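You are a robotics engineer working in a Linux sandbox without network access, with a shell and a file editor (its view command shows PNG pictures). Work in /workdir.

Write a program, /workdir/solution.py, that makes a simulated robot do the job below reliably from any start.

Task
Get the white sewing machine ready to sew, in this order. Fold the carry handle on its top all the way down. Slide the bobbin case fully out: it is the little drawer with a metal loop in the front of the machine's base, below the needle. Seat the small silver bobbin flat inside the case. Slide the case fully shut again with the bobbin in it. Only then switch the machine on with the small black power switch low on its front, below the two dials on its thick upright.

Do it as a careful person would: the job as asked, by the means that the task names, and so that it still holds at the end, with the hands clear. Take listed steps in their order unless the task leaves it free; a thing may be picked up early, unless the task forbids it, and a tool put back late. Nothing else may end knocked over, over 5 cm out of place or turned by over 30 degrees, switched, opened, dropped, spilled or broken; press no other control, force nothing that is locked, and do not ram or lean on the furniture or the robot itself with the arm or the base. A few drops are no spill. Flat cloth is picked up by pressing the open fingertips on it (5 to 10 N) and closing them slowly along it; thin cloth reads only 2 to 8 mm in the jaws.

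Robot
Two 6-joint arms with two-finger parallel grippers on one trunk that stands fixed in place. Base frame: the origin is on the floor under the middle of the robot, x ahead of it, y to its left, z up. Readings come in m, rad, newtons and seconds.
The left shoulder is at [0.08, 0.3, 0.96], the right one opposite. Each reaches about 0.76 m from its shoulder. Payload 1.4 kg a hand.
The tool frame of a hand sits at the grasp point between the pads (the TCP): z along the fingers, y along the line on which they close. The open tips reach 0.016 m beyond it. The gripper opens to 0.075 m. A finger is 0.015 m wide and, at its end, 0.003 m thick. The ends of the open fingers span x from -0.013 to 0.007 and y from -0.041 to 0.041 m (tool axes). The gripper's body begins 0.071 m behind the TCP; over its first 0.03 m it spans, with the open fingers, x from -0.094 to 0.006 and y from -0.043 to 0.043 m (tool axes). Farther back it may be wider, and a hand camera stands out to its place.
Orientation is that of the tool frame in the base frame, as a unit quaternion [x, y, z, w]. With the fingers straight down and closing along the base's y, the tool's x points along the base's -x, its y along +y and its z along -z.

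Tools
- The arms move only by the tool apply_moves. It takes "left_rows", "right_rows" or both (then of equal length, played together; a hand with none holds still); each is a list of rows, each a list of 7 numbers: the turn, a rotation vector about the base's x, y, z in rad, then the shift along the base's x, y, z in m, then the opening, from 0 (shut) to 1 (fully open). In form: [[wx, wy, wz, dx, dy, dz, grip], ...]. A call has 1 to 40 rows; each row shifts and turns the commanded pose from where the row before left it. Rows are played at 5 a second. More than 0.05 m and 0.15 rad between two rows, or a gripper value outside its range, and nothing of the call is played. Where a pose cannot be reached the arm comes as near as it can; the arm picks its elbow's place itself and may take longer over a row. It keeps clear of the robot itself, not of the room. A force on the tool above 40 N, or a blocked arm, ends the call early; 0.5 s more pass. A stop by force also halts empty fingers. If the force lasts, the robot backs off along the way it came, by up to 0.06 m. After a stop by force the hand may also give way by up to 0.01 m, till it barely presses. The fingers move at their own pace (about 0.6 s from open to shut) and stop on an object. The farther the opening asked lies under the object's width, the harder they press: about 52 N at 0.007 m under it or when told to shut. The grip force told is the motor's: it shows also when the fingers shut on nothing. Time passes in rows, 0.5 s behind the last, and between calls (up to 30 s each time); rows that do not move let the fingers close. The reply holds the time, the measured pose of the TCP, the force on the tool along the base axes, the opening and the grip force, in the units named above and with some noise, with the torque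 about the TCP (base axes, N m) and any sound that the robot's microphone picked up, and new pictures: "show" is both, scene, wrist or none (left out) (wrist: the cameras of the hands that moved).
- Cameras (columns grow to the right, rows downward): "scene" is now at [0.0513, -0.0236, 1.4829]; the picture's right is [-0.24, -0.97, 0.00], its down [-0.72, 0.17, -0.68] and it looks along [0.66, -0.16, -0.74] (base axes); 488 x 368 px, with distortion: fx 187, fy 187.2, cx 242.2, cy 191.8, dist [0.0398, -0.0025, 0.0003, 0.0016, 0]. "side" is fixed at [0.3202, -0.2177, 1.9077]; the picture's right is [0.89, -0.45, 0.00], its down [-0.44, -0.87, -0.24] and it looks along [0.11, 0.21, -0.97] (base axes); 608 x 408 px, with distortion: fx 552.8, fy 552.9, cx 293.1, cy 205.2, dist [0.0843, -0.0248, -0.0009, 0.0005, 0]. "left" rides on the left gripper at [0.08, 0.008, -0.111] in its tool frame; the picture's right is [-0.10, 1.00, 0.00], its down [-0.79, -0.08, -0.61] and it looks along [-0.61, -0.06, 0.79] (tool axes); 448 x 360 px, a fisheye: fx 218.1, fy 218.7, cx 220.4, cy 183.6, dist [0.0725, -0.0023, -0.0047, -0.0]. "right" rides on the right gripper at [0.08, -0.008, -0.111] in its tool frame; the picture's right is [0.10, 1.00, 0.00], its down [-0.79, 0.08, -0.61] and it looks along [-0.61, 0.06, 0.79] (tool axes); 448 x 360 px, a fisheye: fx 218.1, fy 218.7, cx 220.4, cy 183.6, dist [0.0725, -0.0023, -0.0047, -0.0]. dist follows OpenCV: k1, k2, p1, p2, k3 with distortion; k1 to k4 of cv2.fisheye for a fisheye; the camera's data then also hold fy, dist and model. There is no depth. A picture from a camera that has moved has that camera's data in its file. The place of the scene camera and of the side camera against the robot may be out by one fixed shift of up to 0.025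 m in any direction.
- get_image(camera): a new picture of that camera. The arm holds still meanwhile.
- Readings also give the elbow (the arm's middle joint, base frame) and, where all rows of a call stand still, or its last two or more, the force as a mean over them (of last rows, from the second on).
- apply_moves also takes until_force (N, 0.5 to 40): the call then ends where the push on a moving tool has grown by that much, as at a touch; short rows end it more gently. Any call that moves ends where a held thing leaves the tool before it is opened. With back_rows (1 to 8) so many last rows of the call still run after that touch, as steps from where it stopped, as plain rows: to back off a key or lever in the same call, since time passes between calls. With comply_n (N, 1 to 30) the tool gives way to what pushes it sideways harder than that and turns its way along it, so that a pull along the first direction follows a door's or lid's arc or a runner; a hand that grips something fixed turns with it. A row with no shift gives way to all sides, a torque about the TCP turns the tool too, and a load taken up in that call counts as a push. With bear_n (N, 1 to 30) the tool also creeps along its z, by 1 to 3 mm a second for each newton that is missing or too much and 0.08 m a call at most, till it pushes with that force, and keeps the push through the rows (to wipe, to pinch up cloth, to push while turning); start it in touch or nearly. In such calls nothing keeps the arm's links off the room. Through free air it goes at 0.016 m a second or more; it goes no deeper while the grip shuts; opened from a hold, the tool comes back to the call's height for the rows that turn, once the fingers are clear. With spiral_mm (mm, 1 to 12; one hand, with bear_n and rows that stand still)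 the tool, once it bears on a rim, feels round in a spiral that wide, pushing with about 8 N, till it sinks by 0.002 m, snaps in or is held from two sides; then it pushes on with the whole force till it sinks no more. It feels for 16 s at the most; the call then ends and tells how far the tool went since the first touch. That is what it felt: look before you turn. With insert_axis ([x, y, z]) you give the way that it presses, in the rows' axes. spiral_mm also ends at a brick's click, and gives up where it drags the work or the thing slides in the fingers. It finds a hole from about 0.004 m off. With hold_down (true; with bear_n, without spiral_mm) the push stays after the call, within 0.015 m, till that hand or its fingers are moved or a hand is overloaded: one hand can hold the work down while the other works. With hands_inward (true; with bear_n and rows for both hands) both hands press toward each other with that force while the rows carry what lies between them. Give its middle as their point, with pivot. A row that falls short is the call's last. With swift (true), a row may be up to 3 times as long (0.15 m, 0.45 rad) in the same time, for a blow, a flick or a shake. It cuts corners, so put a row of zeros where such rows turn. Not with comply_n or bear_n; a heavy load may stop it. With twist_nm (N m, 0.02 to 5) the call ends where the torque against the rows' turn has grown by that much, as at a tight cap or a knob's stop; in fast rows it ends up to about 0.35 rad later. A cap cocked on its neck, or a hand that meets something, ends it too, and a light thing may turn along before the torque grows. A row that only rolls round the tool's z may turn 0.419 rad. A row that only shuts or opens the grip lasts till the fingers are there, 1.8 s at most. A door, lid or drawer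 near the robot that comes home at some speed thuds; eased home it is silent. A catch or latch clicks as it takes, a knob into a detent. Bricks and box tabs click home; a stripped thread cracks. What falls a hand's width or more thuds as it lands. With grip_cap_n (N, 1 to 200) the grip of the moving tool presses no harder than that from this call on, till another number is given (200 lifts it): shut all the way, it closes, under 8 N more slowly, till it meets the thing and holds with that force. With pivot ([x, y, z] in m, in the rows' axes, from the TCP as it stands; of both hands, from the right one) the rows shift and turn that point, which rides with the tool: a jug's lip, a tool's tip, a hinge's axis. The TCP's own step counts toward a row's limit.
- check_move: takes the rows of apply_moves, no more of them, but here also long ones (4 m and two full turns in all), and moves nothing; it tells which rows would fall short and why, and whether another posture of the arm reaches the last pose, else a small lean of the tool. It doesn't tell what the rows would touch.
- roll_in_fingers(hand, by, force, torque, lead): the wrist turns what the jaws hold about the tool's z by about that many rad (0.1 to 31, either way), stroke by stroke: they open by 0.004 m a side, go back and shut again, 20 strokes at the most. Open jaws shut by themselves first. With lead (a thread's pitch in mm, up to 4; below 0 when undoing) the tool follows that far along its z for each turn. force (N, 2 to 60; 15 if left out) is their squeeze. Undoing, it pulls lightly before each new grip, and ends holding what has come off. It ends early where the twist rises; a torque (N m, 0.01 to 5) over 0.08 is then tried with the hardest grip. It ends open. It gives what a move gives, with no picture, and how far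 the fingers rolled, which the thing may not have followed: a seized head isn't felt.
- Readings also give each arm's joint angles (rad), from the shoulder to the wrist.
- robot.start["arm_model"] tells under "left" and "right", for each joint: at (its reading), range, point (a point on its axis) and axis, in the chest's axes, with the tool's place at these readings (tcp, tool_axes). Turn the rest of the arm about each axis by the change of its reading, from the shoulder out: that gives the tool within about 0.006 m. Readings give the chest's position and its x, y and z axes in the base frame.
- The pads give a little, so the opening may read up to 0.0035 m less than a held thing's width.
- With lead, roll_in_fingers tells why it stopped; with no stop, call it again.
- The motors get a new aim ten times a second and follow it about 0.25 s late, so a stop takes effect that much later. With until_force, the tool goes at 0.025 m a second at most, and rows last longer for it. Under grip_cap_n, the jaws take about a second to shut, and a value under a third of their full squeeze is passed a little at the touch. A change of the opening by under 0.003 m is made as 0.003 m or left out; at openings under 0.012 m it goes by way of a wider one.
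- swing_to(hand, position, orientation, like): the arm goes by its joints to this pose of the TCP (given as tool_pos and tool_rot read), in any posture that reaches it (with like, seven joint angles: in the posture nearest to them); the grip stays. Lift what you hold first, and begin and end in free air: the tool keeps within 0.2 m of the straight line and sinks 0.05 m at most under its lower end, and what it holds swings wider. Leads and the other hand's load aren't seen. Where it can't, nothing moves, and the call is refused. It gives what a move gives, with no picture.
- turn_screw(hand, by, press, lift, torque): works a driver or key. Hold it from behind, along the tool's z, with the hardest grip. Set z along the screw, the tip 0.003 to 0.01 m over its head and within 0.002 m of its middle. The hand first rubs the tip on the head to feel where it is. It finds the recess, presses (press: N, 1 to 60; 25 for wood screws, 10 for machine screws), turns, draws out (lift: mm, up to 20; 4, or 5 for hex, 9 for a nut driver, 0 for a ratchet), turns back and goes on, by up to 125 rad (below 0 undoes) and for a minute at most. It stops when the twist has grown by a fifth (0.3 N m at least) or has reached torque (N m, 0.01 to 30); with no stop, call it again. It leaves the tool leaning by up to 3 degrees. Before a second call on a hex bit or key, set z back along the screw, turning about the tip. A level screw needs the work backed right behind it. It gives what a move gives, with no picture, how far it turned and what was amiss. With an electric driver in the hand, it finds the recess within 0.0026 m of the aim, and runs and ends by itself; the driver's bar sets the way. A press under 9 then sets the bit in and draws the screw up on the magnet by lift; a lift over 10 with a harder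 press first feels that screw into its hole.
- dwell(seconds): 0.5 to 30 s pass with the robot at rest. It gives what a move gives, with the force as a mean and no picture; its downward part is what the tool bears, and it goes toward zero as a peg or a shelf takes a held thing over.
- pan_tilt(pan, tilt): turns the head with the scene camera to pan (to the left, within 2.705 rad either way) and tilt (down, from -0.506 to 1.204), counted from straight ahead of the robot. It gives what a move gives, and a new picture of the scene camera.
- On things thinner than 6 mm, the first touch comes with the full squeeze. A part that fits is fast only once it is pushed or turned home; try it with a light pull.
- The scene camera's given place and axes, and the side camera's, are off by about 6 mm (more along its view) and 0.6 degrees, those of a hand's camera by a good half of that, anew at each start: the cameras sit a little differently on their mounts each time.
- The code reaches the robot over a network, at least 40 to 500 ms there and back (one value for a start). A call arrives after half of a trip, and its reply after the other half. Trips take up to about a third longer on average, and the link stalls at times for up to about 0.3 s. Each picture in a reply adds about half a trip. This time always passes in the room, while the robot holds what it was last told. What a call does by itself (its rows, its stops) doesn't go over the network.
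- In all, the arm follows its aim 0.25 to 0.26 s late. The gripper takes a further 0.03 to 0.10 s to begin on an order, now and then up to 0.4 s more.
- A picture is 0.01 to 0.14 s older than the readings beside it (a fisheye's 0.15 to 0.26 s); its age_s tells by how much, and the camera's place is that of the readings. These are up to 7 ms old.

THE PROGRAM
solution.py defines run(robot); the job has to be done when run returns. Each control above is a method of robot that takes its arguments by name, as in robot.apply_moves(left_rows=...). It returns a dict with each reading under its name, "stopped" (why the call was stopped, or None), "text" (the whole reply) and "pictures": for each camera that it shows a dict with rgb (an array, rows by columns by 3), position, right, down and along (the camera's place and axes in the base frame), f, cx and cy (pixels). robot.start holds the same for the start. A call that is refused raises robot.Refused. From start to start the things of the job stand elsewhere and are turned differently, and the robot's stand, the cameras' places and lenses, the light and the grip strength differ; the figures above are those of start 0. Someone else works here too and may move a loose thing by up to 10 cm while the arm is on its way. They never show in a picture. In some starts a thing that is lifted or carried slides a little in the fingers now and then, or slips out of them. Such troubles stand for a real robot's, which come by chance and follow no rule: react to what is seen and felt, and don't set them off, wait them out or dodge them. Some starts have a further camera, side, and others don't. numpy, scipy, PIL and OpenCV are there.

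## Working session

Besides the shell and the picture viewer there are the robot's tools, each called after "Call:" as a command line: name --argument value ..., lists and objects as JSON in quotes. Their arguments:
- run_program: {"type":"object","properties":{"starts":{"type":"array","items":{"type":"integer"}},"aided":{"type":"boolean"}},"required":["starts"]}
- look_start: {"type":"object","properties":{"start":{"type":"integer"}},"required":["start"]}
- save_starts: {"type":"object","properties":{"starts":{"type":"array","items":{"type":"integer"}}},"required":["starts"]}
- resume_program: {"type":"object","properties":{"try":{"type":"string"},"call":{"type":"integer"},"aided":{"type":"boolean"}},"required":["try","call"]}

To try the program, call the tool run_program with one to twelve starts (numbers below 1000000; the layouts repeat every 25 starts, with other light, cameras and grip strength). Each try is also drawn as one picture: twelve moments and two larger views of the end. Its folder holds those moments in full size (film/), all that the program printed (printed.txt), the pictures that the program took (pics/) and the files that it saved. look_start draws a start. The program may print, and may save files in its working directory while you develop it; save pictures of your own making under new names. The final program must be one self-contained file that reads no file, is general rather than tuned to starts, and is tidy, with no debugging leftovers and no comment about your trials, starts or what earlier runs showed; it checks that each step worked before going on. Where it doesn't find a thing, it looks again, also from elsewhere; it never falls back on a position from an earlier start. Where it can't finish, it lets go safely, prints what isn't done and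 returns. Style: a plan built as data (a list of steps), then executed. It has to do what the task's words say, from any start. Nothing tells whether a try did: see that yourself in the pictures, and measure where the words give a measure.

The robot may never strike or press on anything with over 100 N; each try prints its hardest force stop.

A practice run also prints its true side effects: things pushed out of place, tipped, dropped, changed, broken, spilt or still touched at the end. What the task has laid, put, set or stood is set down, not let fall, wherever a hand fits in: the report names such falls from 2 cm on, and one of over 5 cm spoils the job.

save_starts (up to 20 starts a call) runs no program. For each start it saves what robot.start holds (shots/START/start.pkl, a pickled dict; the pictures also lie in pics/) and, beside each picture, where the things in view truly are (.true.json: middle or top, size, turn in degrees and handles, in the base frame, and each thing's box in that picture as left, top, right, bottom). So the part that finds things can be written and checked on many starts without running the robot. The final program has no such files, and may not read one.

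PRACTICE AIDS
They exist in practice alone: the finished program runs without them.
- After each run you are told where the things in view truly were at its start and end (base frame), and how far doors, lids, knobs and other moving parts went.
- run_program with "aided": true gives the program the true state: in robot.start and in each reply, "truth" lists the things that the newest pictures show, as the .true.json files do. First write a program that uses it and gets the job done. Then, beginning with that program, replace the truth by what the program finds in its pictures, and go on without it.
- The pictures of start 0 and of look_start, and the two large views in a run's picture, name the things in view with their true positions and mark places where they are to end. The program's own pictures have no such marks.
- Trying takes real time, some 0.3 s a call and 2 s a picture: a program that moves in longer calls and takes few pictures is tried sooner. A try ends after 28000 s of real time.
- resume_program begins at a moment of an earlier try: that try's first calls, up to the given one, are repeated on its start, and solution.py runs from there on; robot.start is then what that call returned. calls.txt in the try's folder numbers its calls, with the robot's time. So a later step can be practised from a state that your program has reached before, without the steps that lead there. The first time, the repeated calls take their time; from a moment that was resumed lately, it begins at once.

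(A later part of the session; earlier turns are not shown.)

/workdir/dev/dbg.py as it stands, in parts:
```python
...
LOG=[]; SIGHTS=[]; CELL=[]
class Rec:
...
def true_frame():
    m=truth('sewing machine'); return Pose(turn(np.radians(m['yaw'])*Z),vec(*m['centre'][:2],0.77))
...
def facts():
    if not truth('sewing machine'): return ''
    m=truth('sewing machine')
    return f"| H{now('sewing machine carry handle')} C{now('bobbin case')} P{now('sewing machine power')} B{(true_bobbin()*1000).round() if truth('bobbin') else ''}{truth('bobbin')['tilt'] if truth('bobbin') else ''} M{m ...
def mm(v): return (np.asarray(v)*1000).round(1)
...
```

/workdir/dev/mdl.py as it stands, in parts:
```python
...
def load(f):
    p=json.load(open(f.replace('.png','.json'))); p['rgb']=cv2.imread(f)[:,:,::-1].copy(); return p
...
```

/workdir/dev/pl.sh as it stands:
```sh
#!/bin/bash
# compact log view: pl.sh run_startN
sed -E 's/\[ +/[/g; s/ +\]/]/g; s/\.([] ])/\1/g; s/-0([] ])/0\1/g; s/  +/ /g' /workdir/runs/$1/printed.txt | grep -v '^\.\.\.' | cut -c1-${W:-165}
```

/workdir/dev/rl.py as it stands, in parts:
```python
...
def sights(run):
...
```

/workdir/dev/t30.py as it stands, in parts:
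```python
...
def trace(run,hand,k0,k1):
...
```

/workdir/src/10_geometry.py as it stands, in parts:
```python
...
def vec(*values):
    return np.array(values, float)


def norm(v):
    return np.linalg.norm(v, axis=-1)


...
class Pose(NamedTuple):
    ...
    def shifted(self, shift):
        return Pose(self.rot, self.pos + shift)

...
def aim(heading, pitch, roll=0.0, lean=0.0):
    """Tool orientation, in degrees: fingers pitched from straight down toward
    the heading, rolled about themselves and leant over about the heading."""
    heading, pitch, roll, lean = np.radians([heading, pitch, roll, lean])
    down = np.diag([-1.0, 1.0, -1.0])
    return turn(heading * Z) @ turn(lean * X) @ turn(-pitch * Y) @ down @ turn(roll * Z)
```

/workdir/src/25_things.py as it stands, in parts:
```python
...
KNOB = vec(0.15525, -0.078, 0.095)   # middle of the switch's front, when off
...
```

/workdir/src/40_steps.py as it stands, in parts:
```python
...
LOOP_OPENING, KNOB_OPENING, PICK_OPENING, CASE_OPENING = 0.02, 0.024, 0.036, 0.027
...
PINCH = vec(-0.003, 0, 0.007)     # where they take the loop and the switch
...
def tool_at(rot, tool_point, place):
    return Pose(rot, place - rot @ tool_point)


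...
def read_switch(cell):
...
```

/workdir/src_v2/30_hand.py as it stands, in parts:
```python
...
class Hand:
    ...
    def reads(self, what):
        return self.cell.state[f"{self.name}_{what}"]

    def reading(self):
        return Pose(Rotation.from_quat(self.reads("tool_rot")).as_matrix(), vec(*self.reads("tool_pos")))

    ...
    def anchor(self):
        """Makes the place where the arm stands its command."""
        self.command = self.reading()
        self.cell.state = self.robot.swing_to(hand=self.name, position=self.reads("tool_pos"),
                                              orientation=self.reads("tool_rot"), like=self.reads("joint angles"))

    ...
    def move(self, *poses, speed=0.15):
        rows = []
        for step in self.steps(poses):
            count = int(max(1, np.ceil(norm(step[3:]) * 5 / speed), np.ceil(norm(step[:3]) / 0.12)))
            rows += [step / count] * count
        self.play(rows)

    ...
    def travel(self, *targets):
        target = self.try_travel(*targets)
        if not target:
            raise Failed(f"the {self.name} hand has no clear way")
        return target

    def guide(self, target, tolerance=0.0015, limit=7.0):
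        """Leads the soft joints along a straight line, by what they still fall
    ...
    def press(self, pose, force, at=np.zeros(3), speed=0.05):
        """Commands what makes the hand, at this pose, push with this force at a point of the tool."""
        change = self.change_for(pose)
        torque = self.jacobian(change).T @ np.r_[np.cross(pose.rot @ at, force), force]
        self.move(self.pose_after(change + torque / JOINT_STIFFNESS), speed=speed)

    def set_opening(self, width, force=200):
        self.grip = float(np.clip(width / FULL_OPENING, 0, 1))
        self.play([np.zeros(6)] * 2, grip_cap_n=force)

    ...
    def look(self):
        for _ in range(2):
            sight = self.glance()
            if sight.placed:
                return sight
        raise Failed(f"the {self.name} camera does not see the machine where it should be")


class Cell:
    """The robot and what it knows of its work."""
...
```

```bash
cd /workdir && W=150 dev/pl.sh 015_start64 | sed -n '/== switch the/,$p' | grep -v ' look ' | sed 's/| H85.0 C0.0//; s/B\[.*//' | head -120; cat dev/t30.py
```

```text
== switch the machine on 217.7
171 open r at[28.9 -279.3 141.2] F[0.1 -0.4 0.5] w0.024  P0.0 
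173 travel r at[124.8 -139.3 131.8] miss[-0.2 -4.3 1.8][0.1 0.4 -0.5] F[1.8 2.3 -1.7] w0.024  P0.0 
 read knob_edges 0.0
176 travel r at[151.1 -125.8 96.3] miss[-4.6 0.2 0.1][-0.7 0.3 -0.1] F[1.2 0.9 0.1] w0.024  P0.0 
180 guide r at[156.3 -105.8 95.7] miss[0.6 0.2 -0.5][0 -0.1 -0.2] F[2.2 2.7 -1.2] w0.024  P0.0 
184 guide r at[155.2 -85.7 95.4] miss[-0.5 0.3 -0.8][0 0.3 0.1] F[4.5 5.4 -1.8] w0.024  P0.0 
185 open r at[156 -85.8 96.2] F[3.8 4.7 -1.6] w0.0124  P0.0 
188 press2.1 r at[157.7 -88.8 97] miss[2.7 -2.5 0.4][0 -0.2 -0.4] F[3 2.3 -0.5] w0.0124  P0.0 
190 press3.1 r at[155.7 -86.8 96.9] miss[0.7 -0.6 0.3][0 -0.1 -0.2] F[3 0.9 0] w0.0124  P0.0001 
192 press4.2 r at[155.4 -86.5 96.5] miss[0.3 -0.2 -0.1][0 -0.1 -0.1] F[4.2 1.4 -0.2] w0.0124  P0.0001 
194 press5.2 r at[155.5 -86.1 97.2] miss[0.4 0.1 0.6][-0.1 -0.1 -0.1] F[4.7 0.9 0.2] w0.0124  P0.0001 
196 press6.3 r at[155.5 -86.5 96.6] miss[0.4 -0.3 0][0 -0.2 -0.1] F[6.2 1.9 -0.1] w0.0124  P0.0002 
198 press7.3 r at[155.3 -86.6 96.4] miss[0.1 -0.3 -0.1][0 -0.1 -0.1] F[7.9 3 -0.3] w0.0124  P0.0002 
200 press8.4 r at[155.5 -86.3 97.1] miss[0.2 0 0.5][0 -0.2 -0.2] F[8 2.1 0] w0.0124  P0.0003 
202 press9.4 r at[156 -86.8 96.3] miss[0.6 -0.5 -0.3][0 -0.3 -0.1] F[9.8 3.4 -0.4] w0.0124  P0.0004 
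204 press10.4r at[155.8 -86.5 97] miss[0.3 -0.2 0.4][-0.2 -0.1 -0.2] F[10.3 3 0.1] w0.0124  P0.0004 
206 press11.5r at[155.8 -86.3 96.6] miss[0.3 0 0][0 -0.3 -0.2] F[11.2 3.1 -0.1] w0.0124  P0.0005 
208 press12.5r at[156.7 -86.5 96.5] miss[1.1 -0.2 -0.1][-0.2 -0.1 -0.2] F[11.8 3 0.2] w0.0124  P0.0011 
210 press13.6r at[156.5 -86.4 96.8] miss[0.3 -0.1 0.2][-0.1 -0.5 -0.3] F[13.4 3.9 -0.3] w0.0124  P0.0013 
212 press14.6r at[157.7 -86.6 96.9] miss[1.3 -0.3 0.3][-0.2 -0.6 -0.5] F[13.4 3.2 0.1] w0.0124  P0.0025 
214 press15.7r at[159.3 -86.6 96.9] miss[1.7 -0.3 0.3][-0.2 -0.6 -0.7] F[13.6 2.7 0.4] w0.0124  P0.0037 
216 press16.7r at[160.7 -86.5 96.5] miss[1.9 -0.3 -0.1][-0.4 -0.7 -1.1] F[13.6 1.9 0.7] w0.0124  P0.0057 
218 press17.7r at[162 -86.6 96.8] miss[1.3 -0.4 0.2][-0.3 -0.8 -0.8] F[16.4 4 0.1] w0.0124  P0.0064 
220 press18.8r at[163.9 -86.3 96.7] miss[2.6 0 0.1][-0.5 -0.7 -0.8] F[15.2 1.9 1] w0.0124  P0.0087 
Trouble with 'switch the machine on': it does not give
224 open r at[159.2 -83 95.5] F[1.1 0.3 0] w0.0243  P0.0089 
227 open r at[158.7 -123 106.1] F[-2.9 -3.1 1.4] w0.0243  P0.0089 
229 travel r at[123.8 -137.5 119.6] miss[-1.2 -2.5 -10.4][-0.6 0.7 0.3] F[-2.9 -2.8 2.8] w0.0243  P0.0089 
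 read knob_edges 9.0
232 travel r at[161.6 -125.6 97.7] miss[-3.1 0.4 1.5][-0.4 0.3 -0.2] F[0.3 0.1 0.4] w0.0243  P0.0089 
235 guide r at[165 -104.9 97.6] miss[0.3 1.1 1.4][0.7 -0.7 0.4] F[3.5 4.1 -1.5] w0.0243  P0.0089 
241 guide r at[164.8 -85 96.3] miss[0 1 0.1][0.3 0.1 -0.2] F[0.6 0.9 -0.1] w0.0243  P0.0089 
242 open r at[165 -85.1 96.6] F[1 1.4 -0.5] w0.0124  P0.0089 
245 press2.1 r at[167.4 -87.8 96.8] miss[3 -2.7 0.5][-0.1 -0.1 -0.5] F[2.4 1.6 -0.2] w0.0124  P0.0088 
248 open r at[163.7 -84.5 95.5] F[0.7 0.6 -0.2] w0.0243  P0.0089 
251 travel r at[124.4 -136.4 119.1] miss[-0.6 -1.4 -10.9][-0.8 0.5 0.1] F[-3.3 -3.3 3.3] w0.0246  P0.0088 
 read knob_edges 8.5
The check after 'switch the machine on' failed.
255 open r at[130.3 -139.3 118.9] F[0.2 0.2 0] w0.0246  P0.0088 
257 travel r at[127.2 -137.4 122.9] miss[2.2 -2.4 -7.1][-0.8 0.2 -0.3] F[-2.3 -1.8 2.2] w0.0246  P0.0088 
 read knob_edges 9.0
260 travel r at[163.7 -126.8 96.6] miss[-1 -0.8 0.4][-0.6 0.5 0] F[0.7 0.8 0.4] w0.0246  P0.0088 
264 guide r at[164.1 -105.7 95.4] miss[-0.6 0.3 -0.8][0.1 0 0] F[5.4 6.5 -2.6] w0.0246  P0.0088 
266 guide r at[163.8 -100.4 96.5] miss[-0.9 -14.4 0.3][-0.2 0.3 -0.4] F[5.1 6.2 -2.2] w0.0246  P0.0088 
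267 open r at[163.4 -100.6 94.6] F[5.5 6.7 -2.3] w0.0  P0.0088 
270 press2.1 r at[168.3 -104 96.8] miss[4.7 -3.2 2.2][0.1 -0.5 -1.2] F[0.9 0.4 0] w0.0  P0.0088 
Trouble with 'switch the machine on': the fingers have lost their hold
== lay the bobbin down 329.0
== take the left hand away 329.0
275 travel l at[-259.1 -139.7 135.7] miss[0.9 0.3 -4.3][0.3 0.4 0.1] F[-0.1 -0.1 0.5] w0.0205  P0.0088 
== take the right hand away 330.9
277 travel r at[28.3 -281.5 132.2] miss[-1.7 -1.5 -7.8][-0.8 0.2 0.1] F[-0.9 -1.5 3.9] w0.0  P0.0088 
Not done: switch the machine on; take the right hand off the switch.
real 635 sim 335.2  P0.0088 



from col import *
import sys
def trace(run,hand,k0,k1):
    L=pickle.load(open(f'/workdir/runs/{run}/log.pkl','rb')); cmd=None; a=kin.Arm(hand,L[0][1])
    for i,(tag,r) in enumerate(L):
        if tag=='start' or hand+'_tool_pos' not in r: continue
        T=Pose(Rotation.from_quat(r[hand+'_tool_rot']).as_matrix(),vec(*r[hand+'_tool_pos']))
        n,k=tag
        if n=='swing_to' and k['hand']==hand: cmd=Pose(Rotation.from_quat(k['orientation']).as_matrix(),vec(*k['position']))
        if n=='apply_moves' and hand+'_rows' in k:
            rows=k[hand+'_rows']
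            if r['stopped']: rows=rows[:int(r['stopped'].split('row ')[1].split()[0])]
            for row in rows: cmd=cmd.nudged(np.array(row[:6]),cmd.pos)
            if k0<=i+1<=k1:
                q=np.array(r[hand+'_joint angles'])[a.idx]; p,R=a.fk(q); qc,_,_=a.ik(p+cmd.pos-T.pos,cmd.rot@T.rot.T@R,q)
                print(i+1,len(k[hand+'_rows']),'lead',round(norm(cmd.pos-T.pos)*1000),'deg',round(np.degrees(norm(turn_between(T.rot,cmd.rot))),1),'dq',(qc-q).round(3),'q',q.round(2),'F',r[hand+'_contact_force'],(r['stopped'] or '')[:50])
trace('014_start23','right',205,220); trace('014_start30','right',208,216);  trace('014_start58','right',231,236); trace('013_start30','right',200,205)
```

```bash
cd /workdir/dev && sed -i '$d' t30.py && cat > t33.py <<'EOF'
from t30 import *
trace('015_start48','right',204,241); print(); trace('015_start64','right',204,221); print(); trace('015_start69','right',0,0)
EOF
python3 t33.py; cat col.py | head -80; cat kin.py
```

```text
204 1 lead 8 deg 1.1 dq [ 0.006  0.014 -0.011  0.014  0.014  0.001] q [ 0.02  1.03  1.63 -0.86  1.18 -1.67] F [-6.4, -1.0, 2.9] 
205 2 lead 8 deg 1.0 dq [ 0.003  0.015 -0.011  0.012  0.006  0.003] q [ 0.02  1.03  1.63 -0.86  1.18 -1.67] F [-3.9, 1.4, 1.3] 
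208 3 lead 9 deg 1.7 dq [-0.005 -0.002 -0.006 -0.008  0.02  -0.001] q [ 0.01  1.02  1.63 -0.86  1.18 -1.68] F [0.5, 0.5, -0.7] 
210 2 lead 17 deg 2.8 dq [-0.013 -0.004 -0.008 -0.015  0.028 -0.004] q [ 0.01  1.02  1.63 -0.86  1.19 -1.68] F [-0.1, 1.1, -1.7] 
212 1 lead 23 deg 3.9 dq [-0.019 -0.004 -0.011 -0.018  0.038 -0.006] q [ 0.01  1.02  1.63 -0.86  1.19 -1.68] F [0.1, 1.2, -1.7] 
214 1 lead 28 deg 5.1 dq [-0.021 -0.005 -0.013 -0.026  0.055 -0.003] q [ 0.01  1.03  1.63 -0.86  1.19 -1.68] F [-2.4, 2.3, -1.1] 
216 1 lead 34 deg 5.9 dq [-0.028 -0.006 -0.016 -0.032  0.059 -0.007] q [ 0.01  1.03  1.63 -0.86  1.19 -1.68] F [-6.3, 2.4, -0.7] 
218 1 lead 40 deg 7.0 dq [-0.031 -0.008 -0.021 -0.033  0.074 -0.005] q [ 0.01  1.03  1.63 -0.86  1.19 -1.68] F [-4.2, 2.8, -1.4] 
220 1 lead 46 deg 7.9 dq [-0.036 -0.009 -0.023 -0.037  0.081 -0.009] q [ 0.01  1.03  1.63 -0.86  1.19 -1.68] F [-3.1, 4.0, -2.4] 
222 1 lead 52 deg 9.0 dq [-0.04  -0.009 -0.026 -0.044  0.095 -0.009] q [ 0.01  1.03  1.63 -0.86  1.19 -1.68] F [-7.2, 3.6, -1.3] 
224 1 lead 57 deg 9.9 dq [-0.045 -0.011 -0.027 -0.05   0.102 -0.01 ] q [ 0.01  1.03  1.63 -0.86  1.19 -1.68] F [-4.5, 6.2, -2.5] 
226 1 lead 63 deg 11.0 dq [-0.049 -0.012 -0.031 -0.055  0.115 -0.011] q [ 0.01  1.03  1.63 -0.86  1.19 -1.68] F [-9.4, 5.8, -1.5] 
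228 1 lead 68 deg 11.9 dq [-0.053 -0.014 -0.031 -0.061  0.125 -0.01 ] q [ 0.01  1.03  1.63 -0.86  1.19 -1.68] F [-7.7, 5.7, 0.0] 
230 1 lead 74 deg 12.7 dq [-0.059 -0.014 -0.036 -0.063  0.13  -0.014] q [ 0.01  1.03  1.63 -0.86  1.19 -1.68] F [-6.2, 6.6, -2.3] 
232 1 lead 80 deg 13.7 dq [-0.063 -0.017 -0.035 -0.073  0.14  -0.01 ] q [ 0.01  1.03  1.62 -0.86  1.2  -1.68] F [-11.0, 6.0, 0.0] 
234 1 lead 85 deg 14.5 dq [-0.066 -0.02  -0.036 -0.072  0.152 -0.01 ] q [ 0.    1.03  1.62 -0.86  1.2  -1.69] F [-5.0, 7.6, -3.4] 
236 1 lead 89 deg 15.4 dq [-0.069 -0.022 -0.037 -0.077  0.162 -0.01 ] q [ 0.    1.04  1.61 -0.86  1.2  -1.69] F [-2.6, 7.7, -2.7] 
238 1 lead 97 deg 16.5 dq [-0.077 -0.021 -0.043 -0.085  0.169 -0.011] q [ 0.    1.04  1.61 -0.86  1.2  -1.69] F [-8.1, 9.5, -1.8] 
240 1 lead 101 deg 17.2 dq [-0.08  -0.023 -0.043 -0.09   0.175 -0.011] q [ 0.    1.04  1.6  -0.85  1.21 -1.69] F [-5.8, 8.8, -2.9] 

204 1 lead 56 deg 9.9 dq [-0.044 -0.008 -0.029 -0.052  0.105 -0.007] q [-0.    1.01  1.66 -0.89  1.16 -1.68] F [-4.5, 5.3, -2.9] 
206 1 lead 62 deg 10.9 dq [-0.048 -0.012 -0.03  -0.051  0.116 -0.007] q [-0.    1.01  1.66 -0.89  1.16 -1.68] F [-5.1, 4.8, -1.8] 
208 1 lead 67 deg 11.9 dq [-0.052 -0.012 -0.031 -0.062  0.127 -0.008] q [-0.    1.01  1.66 -0.89  1.16 -1.68] F [-11.1, 6.0, 0.3] 
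210 1 lead 73 deg 12.7 dq [-0.057 -0.015 -0.036 -0.058  0.135 -0.005] q [-0.    1.01  1.66 -0.89  1.16 -1.68] F [-7.8, 6.6, -2.5] 
212 1 lead 78 deg 13.5 dq [-0.062 -0.015 -0.037 -0.067  0.141 -0.005] q [-0.    1.02  1.65 -0.89  1.17 -1.68] F [-2.7, 6.7, -5.0] 
214 1 lead 83 deg 14.3 dq [-0.067 -0.017 -0.038 -0.073  0.147 -0.006] q [-0.    1.02  1.65 -0.88  1.18 -1.68] F [-7.0, 7.5, -3.6] 
216 1 lead 89 deg 15.0 dq [-0.073 -0.018 -0.041 -0.079  0.149 -0.005] q [-0.01  1.02  1.64 -0.88  1.18 -1.69] F [-6.3, 8.7, -4.0] 
218 1 lead 95 deg 16.1 dq [-0.076 -0.019 -0.047 -0.079  0.164 -0.007] q [-0.01  1.02  1.64 -0.88  1.18 -1.69] F [-5.9, 8.6, -3.1] 
220 1 lead 99 deg 17.1 dq [-0.079 -0.021 -0.041 -0.094  0.176 -0.005] q [-0.01  1.03  1.63 -0.87  1.18 -1.69] F [-8.1, 9.1, -2.9] 

from mdl import *
import kin
def grid(lo,hi,n=5): return np.array(list(itertools.product(*[np.linspace(a,b,n) for a,b in zip(lo,hi)])))
def cyl(a,b,r,n=5):
    a,b=np.array(a,float),np.array(b,float); s=spokes(unit(b-a),12)*r
    return np.concatenate([a+(b-a)*t+s for t in np.linspace(0,1,n)])
def hand_pts(w,side):
    P={}
    f=[]
    for z in np.linspace(0.0155,-0.05,28):
        x0=np.interp(-z,[-0.0155,-0.0088,-0.0006,0.0112,0.05],[-0.005,-0.011,-0.0182,-0.0256,-0.06]); t=np.interp(-z,[-0.012,0.009,0.027,0.05],[0.003,0.0065,0.0135,0.024])
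        f+=[(x,s*(w/2+y),z) for x in np.linspace(x0,0.006,6) for y in(0,t) for s in(-1,1)]
    f=np.array(f); P['tip']=f[f[:,2]>0.003]; P['finger']=f[f[:,2]<=0.003]
    P['carriage']=grid((-0.094,-0.043-w/2,-0.075),(0.006,0.043+w/2,-0.05),7); P['plate']=np.r_[grid((-0.094,-0.043,-0.09),(0.006,0.043,-0.07)),grid((-0.1,-.015,-.115),(-.07,.015,-.085),3)]
    P['motor']=cyl((-0.044,0,-0.09),(-0.044,0,-0.2),0.031)
    c=vec(0.08,0.008*side,-0.111); al=vec(-.61,-.06*side,.79)
    P['camera']=np.r_[cyl(c,c-0.028*al,0.02,2),cyl(c-0.015*al,(-0.02,0,-0.13),0.006)]
    return P
OBS={'base':((-.2,-.085,0),(.2,.085,.07)),'upright':((.07,-.064,.066),(.2,.064,.28)),'arm':((-.185,-.05,.194),(.09,.05,.292)),'head':((-.185,-.05,.15),(-.09,.05,.215)),
 'keys':((-.162,-.056,.173),(-.104,-.05,.197)),'ldial':((.122,-.086,.137),(.148,-.06,.163)),'sdial':((.117,-.086,.207),(.153,-.06,.243)),'tdial':((-.072,-.07,.238),(-.048,-.05,.262)),
 'needle':((-.16,-.025,.07),(-.11,.025,.15)),'spool':((.095,.02,.29),(.125,.05,.35)),'table':((-2,-.2,-.03),(.32,.6,0)),'wall':((.32,-2,-1),(.4,2,2)),'plug':((.27,-.1,.08),(.32,-.04,.14))}
def case_obs(o): return {'cplate':((-.158,-.0894-o,.03),(-.112,-.0864-o,.054)),'cwall1':((-.156,-.086-o,.03),(-.153,-.08,.04)),'cwall2':((-.117,-.086-o,.03),(-.114,-.08,.04))}
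def bdist(P,b):
    d=np.maximum(np.array(b[0])-P,P-np.array(b[1])); return (np.linalg.norm(np.maximum(d,0),axis=1)+np.minimum(d.max(1),0)).min()
ARMS={h:kin.Arm(h) for h in('left','right')}
def check(hand,T,w,s,extra={},skip=(),q0=None):
    a=ARMS[hand]; R,t=kin.mach(s); M=Pose(R,t); B=M@T
    q,e,m=a.ik(B.pos,B.rot,q0)
    P={k:T.apply(v) for k,v in hand_pts(w,1 if hand=='left' else -1).items()}
    _,_,J,A,Ts=a.fk(q,True); J=M.inverse().apply(J); A=A@R
    c=J[4]-A[4]*dot(A[4],J[4]-J[5]); c=c+ (J[3]-J[4]-A[4]*dot(A[4],J[3]-J[4]))*0.25
    P['wrist']=np.r_[cyl(c+0.03*A[4],c+0.1*A[4],0.038),cyl(J[3]-.04*A[3],J[3]+.04*A[3],.035)]; P['forearm']=cyl(J[2],J[3],0.04,8)
    D=sorted((bdist(p,b),k,o) for k,p in P.items() for o,b in {**OBS,**extra}.items() if (k,o) not in skip)
    reach=np.linalg.norm(J[3]-J[1])
    return q,e,m,D,reach
def report(name,hand,T,w,ss=(-.1,0,.1),n=4,**k):
    for s in ss:
        q,e,m,D,reach=check(hand,T,w,s,**k)
        print(f'{name:14s} s{s:5.2f} q',q.round(2),f'err {e*1000:.0f} marg {m:.2f} reach {reach:.3f} ',' '.join(f'{k}/{o}:{d*1000:.0f}' for d,k,o in D[:n]))
def radial(hand,p,s): 
    R,t=kin.mach(s); j=R.T@(vec(0.06,0.3 if hand=='left' else -0.3,0)-t); return np.degrees(np.arctan2(p[1]-j[1],p[0]-j[0]))
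import numpy as np, pickle
from scipy.spatial.transform import Rotation as Rot
from scipy.optimize import least_squares
ST=pickle.load(open('/workdir/shots/0/start.pkl','rb'))
class Arm:
    def __init__(s,hand,start=ST):
        m=start['arm_model'][hand]; s.idx=[0,1,3,4,5,6]
        s.at=np.array(m['at'])[s.idx]; s.rng=np.array(m['range'])[s.idx]
        s.pt=np.array(m['point'])[s.idx]+[0,0,0.96]; ax=np.array(m['axis'])[s.idx]; s.ax=ax/np.linalg.norm(ax,axis=1)[:,None]
        s.tcp=np.array(m['tcp'])+[0,0,0.96]; s.R=Rot.from_matrix(np.array(m['tool_axes']).T).as_matrix()
    def fk(s,q,all=False):
        R=np.eye(3);t=np.zeros(3);P=[];A=[];Ts=[]
        for i in range(6):
            P.append(R@s.pt[i]+t);A.append(R@s.ax[i])
            Ri=Rot.from_rotvec(s.ax[i]*(q[i]-s.at[i])).as_matrix()
            t=t+R@(s.pt[i]-Ri@s.pt[i]);R=R@Ri;Ts.append((R,t))
        if all: return R@s.tcp+t,R@s.R,np.array(P),np.array(A),Ts
        return R@s.tcp+t,R@s.R
    def ik(s,p,R,q0=None):
        q=(s.at if q0 is None else q0).copy()
        for it in range(80):
            pp,RR,P,A,_=s.fk(q,True)
            e=np.r_[p-pp,0.3*Rot.from_matrix(R@RR.T).as_rotvec()]
            if np.linalg.norm(e)<1e-5: break
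            J=np.r_[np.cross(A,pp-P).T,0.3*A.T]
            d=J.T@np.linalg.solve(J@J.T+1e-4*np.eye(6),e)
            d*=min(1,0.4/np.abs(d).max())
            q=np.clip(q+d,s.rng[:,0],s.rng[:,1])
        return q,np.linalg.norm(e),np.minimum(q-s.rng[:,0],s.rng[:,1]-q).min()
def rz(a): return Rot.from_euler('z',a,degrees=True).as_matrix()
def tool(head,pitch,roll=0):
    "heading (deg from +x), pitch from straight down toward heading, roll about tool z"
    return rz(head)@Rot.from_euler('y',-pitch,degrees=True).as_matrix()@np.diag([-1.,1,-1])@rz(roll)
def mach(s): return rz(-45),np.array([0.58+s*.7071,-0.028-s*.7071,0.77])
if __name__=='__main__':
    np.set_printoptions(precision=2,suppress=True)
    for name,hand,p,o in [('look','right',[-0.05,-0.25,0.2],(90,45)),('look','right',[-0.135,-0.2,0.12],(90,30)),('loop','right',[-0.135,-0.1,0.045],(90,40)),('loop out','right',[-0.135,-0.16,0.045],(90,40)),
        ('place','left',[-0.135,-0.11,0.05],(0,30)),('place','left',[-0.135,-0.11,0.05],(20,30)),('pick','left',[-0.445,-0.06,0.015],(0,30)),('pick','left',[-0.345,-0.06,0.015],(0,30)),('pick','right',[-0.445,-0.06,0.015],(90,30)),
        ('handle','right',[0,0.03,0.335],(80,55)),('handle','right',[0,0.03,0.335],(80,40)),('handle','left',[0,0.03,0.335],(10,55)),('handle','left',[0,-0.03,0.31],(10,55)),('sw','right',[0.155,-0.08,0.095],(60,75)),('sw','right',[0.155,-0.08,0.095],(60,75,90)),('sw','right',[0.155,-0.08,0.095],(60,75,-90))]:
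        a=Arm(hand);print(name,hand,p,o)
        for s in (-.1,0,.1):
            R,t=mach(s);q,e,m=a.ik(R@np.array(p)+t,R@tool(*o));print('    ',s,q,'err %.3f margin %.2f'%(e,m))
```

```bash
cd /workdir && cat src/25_things.py
```

```text
# ---------------------------------------------------------------- the things
# Shapes of the machine in its own frame: the origin is on the table under its
# middle, x runs from the needle toward the upright, y to its back, z up.

BODY = [(vec(-0.200, -0.085, 0.001), vec(0.200, 0.085, 0.070), 0.004),   # base
        (vec(0.070, -0.065, 0.066), vec(0.2005, 0.065, 0.280), 0.019),   # upright
        (vec(-0.185, -0.050, 0.195), vec(0.090, 0.050, 0.291), 0.019),   # arm
        (vec(-0.185, -0.050, 0.150), vec(-0.090, 0.050, 0.215), 0.013)]  # head
BODY_SOLIDS = np.array([[low + 0.3 * r, high - 0.3 * r] for low, high, r in BODY])
DIALS = [(vec(0.135, -0.0832, 0.150), 0.0113), (vec(0.135, -0.0832, 0.225), 0.0171),
         (vec(-0.060, -0.0685, 0.250), 0.0102)]
START_KEY = vec(-0.150, -0.0548, 0.185)
STRIPE = (0.0117, 0.0170)
PANELS = [(vec(-0.1700, -0.0405, 0.070), vec(-0.1000, 0.0310, 0.070), Z),      # needle plate
          (vec(-0.1622, -0.0850, 0.028), vec(-0.1078, -0.0850, 0.0584), -Y),   # opening of the case
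          (vec(0.1475, -0.0655, 0.089), vec(0.1721, -0.0655, 0.1001), -Y)]     # plate of the switch

CASE_X = -0.135
CASE_TRAVEL = 0.052
CASE_FRONT = (vec(CASE_X - 0.0225, -0.0897, 0.0293), vec(CASE_X + 0.0225, -0.0861, 0.054))
LOOP = vec(CASE_X, -0.1096, 0.043)
SEAT = vec(CASE_X, -0.109, 0.033)   # middle of the case's floor, with the case out
CASE_INSIDE = vec(0.018, 0.027, 0.025)   # its room about that point

HANDLE_PIVOT, HANDLE_REACH, HANDLE_TUBE = vec(0, 0.0095, 0.294), 0.041, 0.005
HANDLE_DOWN = np.radians(85)

KNOB = vec(0.15525, -0.078, 0.095)   # middle of the switch's front, when off
SWITCH_TRAVEL, SWITCHED_ON = 0.010, 0.0092

KEEP_OUT = np.array([(low, high) for low, high, _ in BODY] + [
    (vec(0.115, -0.086, 0.135), vec(0.155, -0.06, 0.245)),     # dials
    (vec(-0.072, -0.070, 0.238), vec(-0.048, -0.05, 0.262)),   # tension dial
    (vec(-0.162, -0.057, 0.173), vec(-0.104, -0.05, 0.197)),   # keys
    (vec(-0.165, -0.030, 0.070), vec(-0.105, 0.045, 0.150)),   # needle and presser foot
    (vec(-0.158, -0.166, 0.028), vec(-0.112, -0.08, 0.055)),   # bobbin case, in or out
    (vec(-0.062, -0.040, 0.290), vec(0.130, 0.055, 0.350))])   # handle and spool

BOBBIN_RADIUS, BOBBIN_HEIGHT = 0.01025, 0.012
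BOBBIN_FLANGE, BOBBIN_THREAD, BOBBIN_HOLE = 0.0014, 0.0074, 0.0024

FULL_OPENING = 0.075


def body_edges():
    parts = [box(low, high, rounding, WARM, step=0.008, weight=0.5) for low, high, rounding in BODY]
    for z, out in zip(STRIPE, (-Z, Z)):
        parts.append(line(vec(-0.192, -0.085, z), vec(0.192, -0.085, z), out, RED, 0.006, face=-Y))
        parts.append(line(vec(-0.200, -0.078, z), vec(-0.200, 0.078, z), out, RED, 0.006, face=-X))
    parts += [disc(centre, -Y, radius, 0.005, BRIGHT) for centre, radius in DIALS]
    parts += [panel(low, high, face, BRIGHT, step=0.004) for low, high, face in PANELS]
    parts.append(disc(START_KEY, -Y, 0.0113, 0.003, RED))
    return np.concatenate(parts)


def case_edges(out):
    return box(*(corner - out * Y for corner in CASE_FRONT), 0.0, UNTEAL, step=0.003)


def handle_bar(angle):
    return HANDLE_PIVOT + HANDLE_REACH * vec(0, -np.sin(angle), np.cos(angle))


def handle_edges(angle):
    bar, half = handle_bar(angle), vec(0.05, HANDLE_TUBE, HANDLE_TUBE)
    edges = np.concatenate([box(bar - half, bar + half, 0.98 * HANDLE_TUBE, channel, step=0.005)
                            for channel in (RED, WARM)])
    return edges[np.abs(edges["along"][:, 0]) > 0.5]


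def knob_edges(slid):
    """The lower half of the switch's front, which from above stands out against the white."""
    middle = KNOB + slid * X
    edges = panel(middle - vec(0.00575, 0, 0.0058), middle + vec(0.00575, 0, 0.001), -Y, BRIGHT, step=0.002, weight=2)
    return edges[edges["out"][:, 2] < 0.5]


BODY_EDGES = body_edges()


def machine_model(case_out=None):
    """The machine, with its bobbin case where that is known."""
    if case_out is None:
        return Model(BODY_EDGES, BODY_SOLIDS)
    return Model(np.concatenate([BODY_EDGES, case_edges(case_out)]), BODY_SOLIDS)


# A finger as its camera sees it, in the tool frame: (x, z) of the pad's far
# edge and (thickness, z) of the flank that faces the camera.
PAD_EDGE = [(0.004, 0.0154), (-0.003, 0.0155), (-0.0063, 0.0143), (-0.011, 0.0088),
            (-0.0182, 0.0006), (-0.0256, -0.0112)]
FLANK = [(0.0028, 0.012), (0.0046, 0.002), (0.0065, -0.009), (0.0077, -0.0135),
         (0.0135, -0.027), (0.0197, -0.042)]
FINGER_HULLS = [
    [(0.006, 0, 0.016), (-0.006, 0, 0.016), (0.006, 0.003, 0.016), (0.006, 0.008, -0.014),
     (0.006, 0, -0.014), (-0.028, 0, -0.014), (-0.028, 0.008, -0.014)],
    [(0.006, 0.008, -0.014), (0.006, 0, -0.014), (-0.028, 0, -0.014), (0.008, 0.025, -0.055),
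     (0.008, 0, -0.055), (-0.07, 0, -0.075), (0.008, 0.022, -0.075), (0.008, 0, -0.075)]]
PALM = np.array(list(itertools.product((0.008, -0.09), (-0.045, 0, 0.045), (-0.068, -0.12, -0.2))))


def finger_model(opening):
    parts = []
    for side in (-1, 1):
        pad = [vec(x, side * opening / 2, z) for x, z in PAD_EDGE]
        flank = [vec(0.006, side * (opening / 2 + thickness), z) for thickness, z in FLANK]
        for corners, out in ((pad, -side * Y), (flank, side * Y)):
            parts += [line(a, b, out, RED, 0.003, face=X) for a, b in zip(corners, corners[1:])]
        tip = [vec(0.005, side * (opening / 2 + y), 0.0159) for y in (0.0008, 0.0022)]
        parts.append(line(*tip, Z, RED, face=X, weight=6))
    return Model(np.concatenate(parts))


def hand_hulls(opening):
    """Convex pieces of the gripper in the tool frame."""
    return [PALM] + [(np.array(hull) + opening / 2 * Y) * (1, side, 1)
                     for hull in FINGER_HULLS for side in (-1, 1)]

def block(low, high, step=0.015):
    axes = [np.linspace(a, b, 2 + int((b - a) / step)) for a, b in zip(low, high)]
    return np.stack(np.meshgrid(*axes), -1).reshape(-1, 3)


def hand_points(opening):
    """Points all over the gripper, with its carriages, motor and camera."""
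    half = opening / 2
    fingers = [block((x, -half - thickness, z), (0.006, half + thickness, z))
               for x, thickness, z in ((-0.005, 0.003, 0.016), (-0.018, 0.005, 0.0), (-0.03, 0.009, -0.017),
                                       (-0.045, 0.016, -0.034))]
    return np.concatenate(fingers + [block((-0.094, -half - 0.043, -0.075), (0.006, half + 0.043, -0.05)),
                                     block((-0.1, -0.043, -0.115), (0.006, 0.043, -0.09)),
                                     block((-0.075, -0.031, -0.2), (-0.013, 0.031, -0.13)),
                                     block((0.06, -0.028, -0.145), (0.115, 0.028, -0.1))])


def clearance(pose, opening):
    """How far the gripper stays from the machine."""
    points = pose.apply(hand_points(opening))[:, None]
    gaps = np.maximum(np.maximum(KEEP_OUT[:, 0] - points, points - KEEP_OUT[:, 1]), 0)
    return np.sqrt(dot(gaps, gaps).min())
```

```bash
cd /workdir && ls dev runs; cat dev/mk.sh; for f in dev/x5.py dev/x6.py dev/x7.py; do echo "--- $f"; cat $f; done; sed -n '186,196p' runs/015_start48/calls.txt | cut -c1-200
```

```text
dev:
a.png
b.png
ba2.py
bs.py
cam.py
col.py
dbg.py
gb.pkl
head.py
j1.py
j2.py
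jl.py
kin.py
m_scene.png
m_side.png
mdl.py
mk.sh
mos.py
mosaic.py
p1.pkl
p2.pkl
par.py
pl.sh
rl.py
s0.png
s1.png
sm.py
survey.py
survey2.py
t1.py
t10.py
t11.py
t12.py
t13.py
t14.py
t15.py
t16.py
t17.py
t18.py
t19.py
t2.py
t20.py
t21.py
t22.py
t23.py
t24.py
t25.py
t26.py
t27.py
t28.py
t29.py
t3.py
t30.py
t31.py
t32.py
t33.py
t4.py
t5.py
t6.py
t7.py
t8.py
t9.py
v008.pkl
v009.pkl
x1.py
x2.py
x3.py
x4.py
x5.py
x6.py
x7.py
x8.py
z.py

runs:
003_start0
004_start1
005_start2
006_start3
007_start14
008_start21
009_start21
010_start16
011_start16
011_start2
012_start16
012_start2
013_start1
013_start12
013_start23
013_start30
014_start23
014_start30
014_start41
014_start45
014_start58
014_start67
015_start48
015_start52
015_start62
015_start64
015_start66
015_start69
015_start74
015_start91
#!/bin/bash
cd /workdir; cat src/[1-8]*.py dev/dbg.py dev/$1.py > solution.py; python3 -m py_compile solution.py
--- dev/x5.py
def slide(h,d,name,goal,most=12):
    start=h.pose(); f=2
    for i in range(30):
        p=dot(h.pose().pos-start.pos,d)
        h.press(start.shifted(p*d),f*d); show(h,f'push {f}'); print('      ',now(name),heard(h.cell),mpos())
        if abs(now(name)-goal)<0.0004: break
        if dot(h.pose().pos-start.pos,d)-p<0.003: f+=1
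        if f>most: break
    h.press(h.pose(),(f+1)*d); show(h,'home'); print('      ',now(name),heard(h.cell),mpos()); lk(h)
    h.move(h.pose(),speed=0.05); show(h,'relax'); print('      ',now(name))
def go(h,t,tag,case=None,lee=(0.02,0.004),tol=0.002):
    h.move(t); show(h,tag,t); lk(h,case,lee); h.settle(t,tol); show(h,tag+' set',t)
def descend(h,t,tag,n=3):
    a=h.pose()
    for k in range(1,n+1):
        p=Pose(t.rot,a.pos+(t.pos-a.pos)*k/n); h.move(h.aimed().nudged(h.miss(p),h.aimed().pos),speed=0.05); show(h,tag,p)
    h.settle(t,0.002,2); show(h,tag,t)
def loop(L,out,d):
    rot=aim(0,30,lean=15); t=Pose(rot,LOOP-out*Y-rot@vec(0,0,0.005))
    L.set_opening(0.02)
    go(L,t.shifted(vec(-0.03,-0.03,0.05)),'near',out)
    go(L,t.shifted(vec(0,-0.007,0.026)),'above',out); lk(L,out)
    descend(L,t,'down'); lk(L,out)
    L.set_opening(0); show(L,'shut'); L.cell.right.picture()
    slide(L,d,'bobbin case',0.052-out)
    L.set_opening(0.02); L.move(L.pose().shifted(vec(0,-0.01,0.04))); lk(L,0.052-out)
def run(robot):
    c=aided_cell(robot); L,R=c.left,c.right
    P='sewing machine power'
    try:
        print(L.fit_mount().share); L.set_opening(0.02)
        R.move(Pose(aim(105,45),vec(-0.06,-0.27,0.12))); print(R.fit_mount().share); lk(R,0.0,(0.05,0.008))
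        p=L.pose().pos
        L.move(Pose(aim(30,5),vec(min(p[0],-0.33),p[1],0.15)),Pose(aim(0,10),vec(-0.33,-0.05,0.15))); lk(L,0.0,(0.05,0.008))
        L.move(Pose(aim(0,15,lean=5),vec(-0.29,-0.16,0.12))); lk(L,0.0,(0.04,0.008))
        loop(L,0.0,-Y)
        L.move(Pose(aim(0,20,lean=5),vec(-0.28,-0.17,0.1))); lk(L,0.052)
        L.set_opening(0.045)
        b=c.machine.inverse().apply(vec(*truth('bobbin')['centre'])); print('bobbin',b)
        j=c.machine.inverse().apply(vec(0.06,0.3,0.9)); head=np.degrees(np.arctan2(*(b-j)[1::-1]))
        rot=aim(head,25); t=Pose(rot,b+0.013*Z-0.006*unit(rot[:,2]*(1,1,0)))
        r=c.robot.check_move(left_rows=[[*turn_between(L.command.rot,L.read_pose(t).rot),*(L.read_pose(t).pos-L.command.pos),0.5]]); print({k:v for k,v in r.items() if k!='truth'})
        for z in (0.12,0.06,0.025): go(L,t.shifted(z*Z),'pick',0.052,(0.03,0.006))
        print('bobbin',c.machine.inverse().apply(vec(*truth('bobbin')['centre'])))
        descend(L,t,'down'); lk(L,0.052)
        L.set_opening(0,grip_cap_n=20); show(L,'shut'); lk(L,0.052)
        L.shift(0.06*Z,speed=0.06); show(L,'lift'); lk(L,0.052); print(truth('bobbin'))
        rot=aim(0,25,lean=10); t=Pose(rot,vec(-0.135,-0.108,0.041)-rot@vec(-0.0003,0,0.0143))
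        L.move(Pose(rot,vec(-0.28,-0.16,0.11)))
        go(L,t.shifted(vec(-0.03,-0.03,0.06)),'near',0.052)
        go(L,t.shifted(vec(0,-0.005,0.03)),'above',0.052); lk(L,0.052); R.picture()
        descend(L,t,'down'); lk(L,0.052); R.picture(); print(c.machine.inverse().apply(vec(*truth('bobbin')['centre'])),truth('bobbin'))
        L.set_opening(0.027,grip_cap_n=200); print(c.machine.inverse().apply(vec(*truth('bobbin')['centre'])),truth('bobbin'))
        L.move(L.pose().shifted(vec(0,-0.006,0.035)),speed=0.05); lk(L,0.052); R.picture()
        loop(L,0.052,Y)
        L.move(Pose(aim(0,15,lean=5),vec(-0.29,-0.16,0.12))); lk(L,0.0)
        R.set_opening(0)
        rot=aim(80,80,-90); tip=vec(0.142,-0.0705,0.095)-rot@vec(0.006,0,0.016)
        R.move(Pose(aim(85,60,-40),vec(0.03,-0.24,0.15)),Pose(rot,tip+vec(-0.01,-0.09,0.0))); show(R,'sw'); lk(R,0.0,(0.04,0.008))
        go(R,Pose(rot,tip-0.02*Y),'sw',0.0)
        descend(R,Pose(rot,tip),'in',2); lk(R,0.0)
        slide(R,X,P,0.01)
        R.move(R.pose().shifted(-0.003*X-0.02*Y)); lk(R,0.0)
        R.move(R.pose().shifted(-0.04*Y)); lk(R,0.0)
        c.robot.get_image(camera='scene'); print(now(P),mpos())
    finally: save()
--- dev/x6.py
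def run(robot):
    c=aided_cell(robot); L,R=c.left,c.right
    try:
        for h in (L,R):
            s=c.state; n=h.name; before=h.reading()
            h.move(h.aimed(),rest=2); print(n,'still',(h.reading().pos-before.pos)*1000)
            s=c.state; before=h.reading()
            c.state=c.robot.swing_to(hand=n,position=s[n+'_tool_pos'],orientation=s[n+'_tool_rot'],like=s[n+'_joint angles'])
            print(n,'swing',(h.reading().pos-before.pos)*1000,c.state['time_s']-s['time_s'],c.state['text'][:300]); h.command=before
        first=True
        for head,pitch in ((0,0),(-45,25),(-90,25)):
          for y in (0.0,0.1,0.2,0.3):
            out=[]
            for z in (0.79,0.83,0.87,0.92,0.97):
                lo,hi=0.08,0.40
                for it in range(5):
                    x=(lo+hi)/2; rot=aim(head,pitch)
                    a=vec(0.42,y,0.95); b=vec(0.42,y,z)
                    r=c.robot.check_move(left_rows=[[*turn_between(L.command.rot,rot),*(a-L.command.pos),0.5],[0,0,0,*(b-a),0.5],[0,0,0,x-0.42,0,0,0.5]])
                    bad=[k for k in r if 'short' in k]
                    if bad:
                        lo=x; why=r[bad[0]]
                        if first: print(r['text']); first=False
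                    else: hi=x
                out.append(round(hi,3))
            print(head,pitch,y,out,why)
    finally: save()
--- dev/x7.py
def see_bobbin(cell):
    return true_bobbin()
186 164.9 s get_image
187 165.4 s check_move
188 167.2 s apply_moves
189 168.3 s apply_moves
190 168.4 s check_move
191 171.6 s apply_moves
192 171.7 s get_image
193 172.1 s check_move
194 173.4 s apply_moves
195 173.5 s get_image
196 174.6 s apply_moves
```

```bash
cd /workdir && cat > dev/mkres.py <<'EOF'
# usage: mkres.py run  -> prints a helper that rebuilds the cell on a resumed try
import pickle,sys,numpy as np
run=sys.argv[1]
L=pickle.load(open(f'/workdir/runs/{run}/log.pkl','rb')); S=pickle.load(open(f'/workdir/runs/{run}/sights.pkl','rb'))
st=L[0][1]
m={h:[x.tolist() for x in [s for s in S if s['hand']==h][-1]['mount']] for h in('left','right')}
print('ARM=',repr(st['arm_model'])); print('MOUNT=',repr(m))
print('''
def resumed(robot):
    s=dict(robot.start); s['arm_model']=ARM
    a=robot.get_image(camera='scene'); s['pictures']={h:robot.get_image(camera=h)['pictures'][h] for h in('left','right')}
    d=robot.dwell(seconds=0.5); s.update({k:v for k,v in d.items() if k!='pictures'}); robot.start=s
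    c=Cell(robot); c.machine=true_frame()
    for h in(c.left,c.right):
        h.mount=Pose(*map(np.array,MOUNT[h.name])); h.anchor()
    return c
def run(robot):
    t=time.time()
    try: main(resumed(Rec(robot)))
    except Exception: traceback.print_exc(file=__import__('sys').stdout)
    finally:
        pickle.dump(LOG,open('log.pkl','wb')); pickle.dump(SIGHTS,open('sights.pkl','wb')); print('real',round(time.time()-t),'sim',LOG[-1][1].get('time_s'),facts()); print('\\n'*3+'.'*2600)
''')
EOF
cat > dev/e1.py <<'EOF'
def main(cell):
    hand=cell.right; cell.case_out=0.0
    hand.set_opening(KNOB_OPENING)
    slid = read_switch(cell)
    grasp = tool_at(aim(HEAD, 80, -90), PINCH, KNOB + vec(slid, -0.0005, 0))
    ready, clear = grasp.shifted(-0.02 * Y), grasp.shifted(-0.04 * Y)
    hand.travel(clear); hand.look(); hand.guide(ready, tolerance=0.002,limit=12); hand.look(); hand.guide(grasp,limit=12); hand.set_opening(0); hand.look()
    start=hand.pose()
    for f in (3,5,7,9,10,11,12,13,14,15,16,17,18,19,20,22,24,26,28,30):
        pose=start.shifted((hand.pose().pos-start.pos)[0]*X)
        hand.press(pose,f*(X+SLANT*Y),PINCH,speed=0.04)
        print('     f',f,'lead',mm(norm(hand.command.pos-hand.reading().pos)),hand.reads('contact_force'))
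        hand.look()
    hand.move(hand.pose(),speed=0.05); hand.set_opening(KNOB_OPENING)
EOF
(python3 dev/mkres.py 015_start48; echo "HEAD,SLANT=70,0.7"; cat dev/e1.py) > dev/x9.py; dev/mk.sh x9
```

```text
(no output)
```

Call:
resume_program --try "015_start48" --call 188 --aided true

```text
start 48: the program ran to its end; ended at 212 s after 65 calls; force stops 0; side effects: none; picture: runs/016_start48/film.png
truly, at the start (base frame, m): sewing machine carry handle middle [0.654, -0.089, 1.095], turned to 0.0 degrees (shut 0.0, open 85.0); bobbin case middle [0.507, -0.052, 0.806], slid to 0.0 (shut 0.0, open 0.052); bobbin middle [0.278, 0.158, 0.776], turned 36.0 degrees; sewing machine bobbin case top [0.516, -0.042, 0.803], turned -45.0 degrees; sewing machine reverse key middle [0.532, -0.054, 0.955], slid to -0.0 (shut 0.0, open 0.003); sewing machine tension dial middle [0.564, -0.101, 1.02], turned to 50.0 degrees (shut 0.0, open 100.0); sewing machine start key middle [0.508, -0.03, 0.955], slid to -0.0 (shut 0.0, open 0.003); sewing machine length dial middle [0.691, -0.249, 0.92], turned to 100.0 degrees (shut 0.0, open 150.0); sewing machine stitch dial middle [0.691, -0.249, 0.995], turned to 0.0 degrees (shut 0.0, open 110.0); sewing machine middle [0.651, -0.099, 0.916], turned -45.0 degrees; presser foot lever middle [0.575, -0.017, 0.898], slid to 0.0 (shut 0.0, open 0.012); sewing machine plug middle [0.82, -0.367, 0.88], turned -135.0 degrees; sewing machine handwheel middle [0.804, -0.252, 0.995], turned to 0.0 degrees (shut 0.0, open 360.0); thread spool middle [0.753, -0.152, 1.09], turned 135.0 degrees; sewing machine cord middle [0.831, -0.303, 0.789]
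truly, at the end (base frame, m): sewing machine carry handle middle [0.633, -0.111, 1.067], turned to 85.0 degrees (shut 0.0, open 85.0); bobbin case middle [0.508, -0.052, 0.806], slid to 0.0 (shut 0.0, open 0.052); bobbin middle [0.515, -0.043, 0.809], turned 58.0 degrees; sewing machine bobbin case top [0.517, -0.043, 0.803], turned -45.0 degrees; sewing machine power middle [0.718, -0.266, 0.865], slid to 0.01 (shut 0.0, open 0.01); sewing machine length dial middle [0.692, -0.249, 0.92], turned to 100.0 degrees (shut 0.0, open 150.0); sewing machine stitch dial middle [0.692, -0.249, 0.995], turned to 0.0 degrees (shut 0.0, open 110.0); sewing machine plug middle [0.82, -0.367, 0.88], turned -135.0 degrees; sewing machine start key middle [0.508, -0.03, 0.955], slid to -0.0 (shut 0.0, open 0.003); sewing machine cord middle [0.831, -0.303, 0.789]; sewing machine handwheel middle [0.805, -0.252, 0.995], turned to -0.0 degrees (shut 0.0, open 360.0); sewing machine middle [0.651, -0.099, 0.916], turned -45.0 degrees; sewing machine reverse key middle [0.533, -0.055, 0.955], slid to -0.0 (shut 0.0, open 0.003); presser foot lever middle [0.576, -0.018, 0.897], slid to 0.0007 (shut 0.0, open 0.012); sewing machine tension dial middle [0.565, -0.101, 1.02], turned to 50.0 degrees (shut 0.0, open 100.0); thread spool middle [0.754, -0.152, 1.09], turned 135.0 degrees
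truly, parts that move: sewing machine carry handle turns from 0 (shut) to 85 (open) degrees: 0 at the start, 0 to 85 on the way, 85 at the end; bobbin case slides from 0 (shut) to 52 (open) mm: 0 at the start, 0 to 52 on the way, 0 at the end; sewing machine reverse key slides from 0 (shut) to 3 (open) mm: -0 at the start, -0 to -0 on the way, -0 at the end; sewing machine tension dial turns from 0 (shut) to 100 (open) degrees: 50 at the start, 50 to 50 on the way, 50 at the end; sewing machine start key slides from 0 (shut) to 3 (open) mm: -0 at the start, -0 to -0 on the way, -0 at the end; sewing machine length dial turns from 0 (shut) to 150 (open) degrees: 100 at the start, 100 to 100 on the way, 100 at the end; sewing machine stitch dial turns from 0 (shut) to 110 (open) degrees: 0 at the start, 0 to 0 on the way, 0 at the end; presser foot lever slides from 0 (shut) to 12 (open) mm: 0 at the start, 0 to 0.7 on the way, 0.7 at the end
....................................................................................................................................................................................................................................................................................................................................................................................................................................................................................................................................................................................................................................................................................................................................................................................................................................................................................................................................................................................................................................................................................................................................................................................................................................................................................................................................................................................................................................................................................................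...............................................................................................................................................................................................................................................................................................................................................................................................................................................................................................................................................................................................................................................................................................................................................................................................................................................................................................................................................................................................................................................................................................
```

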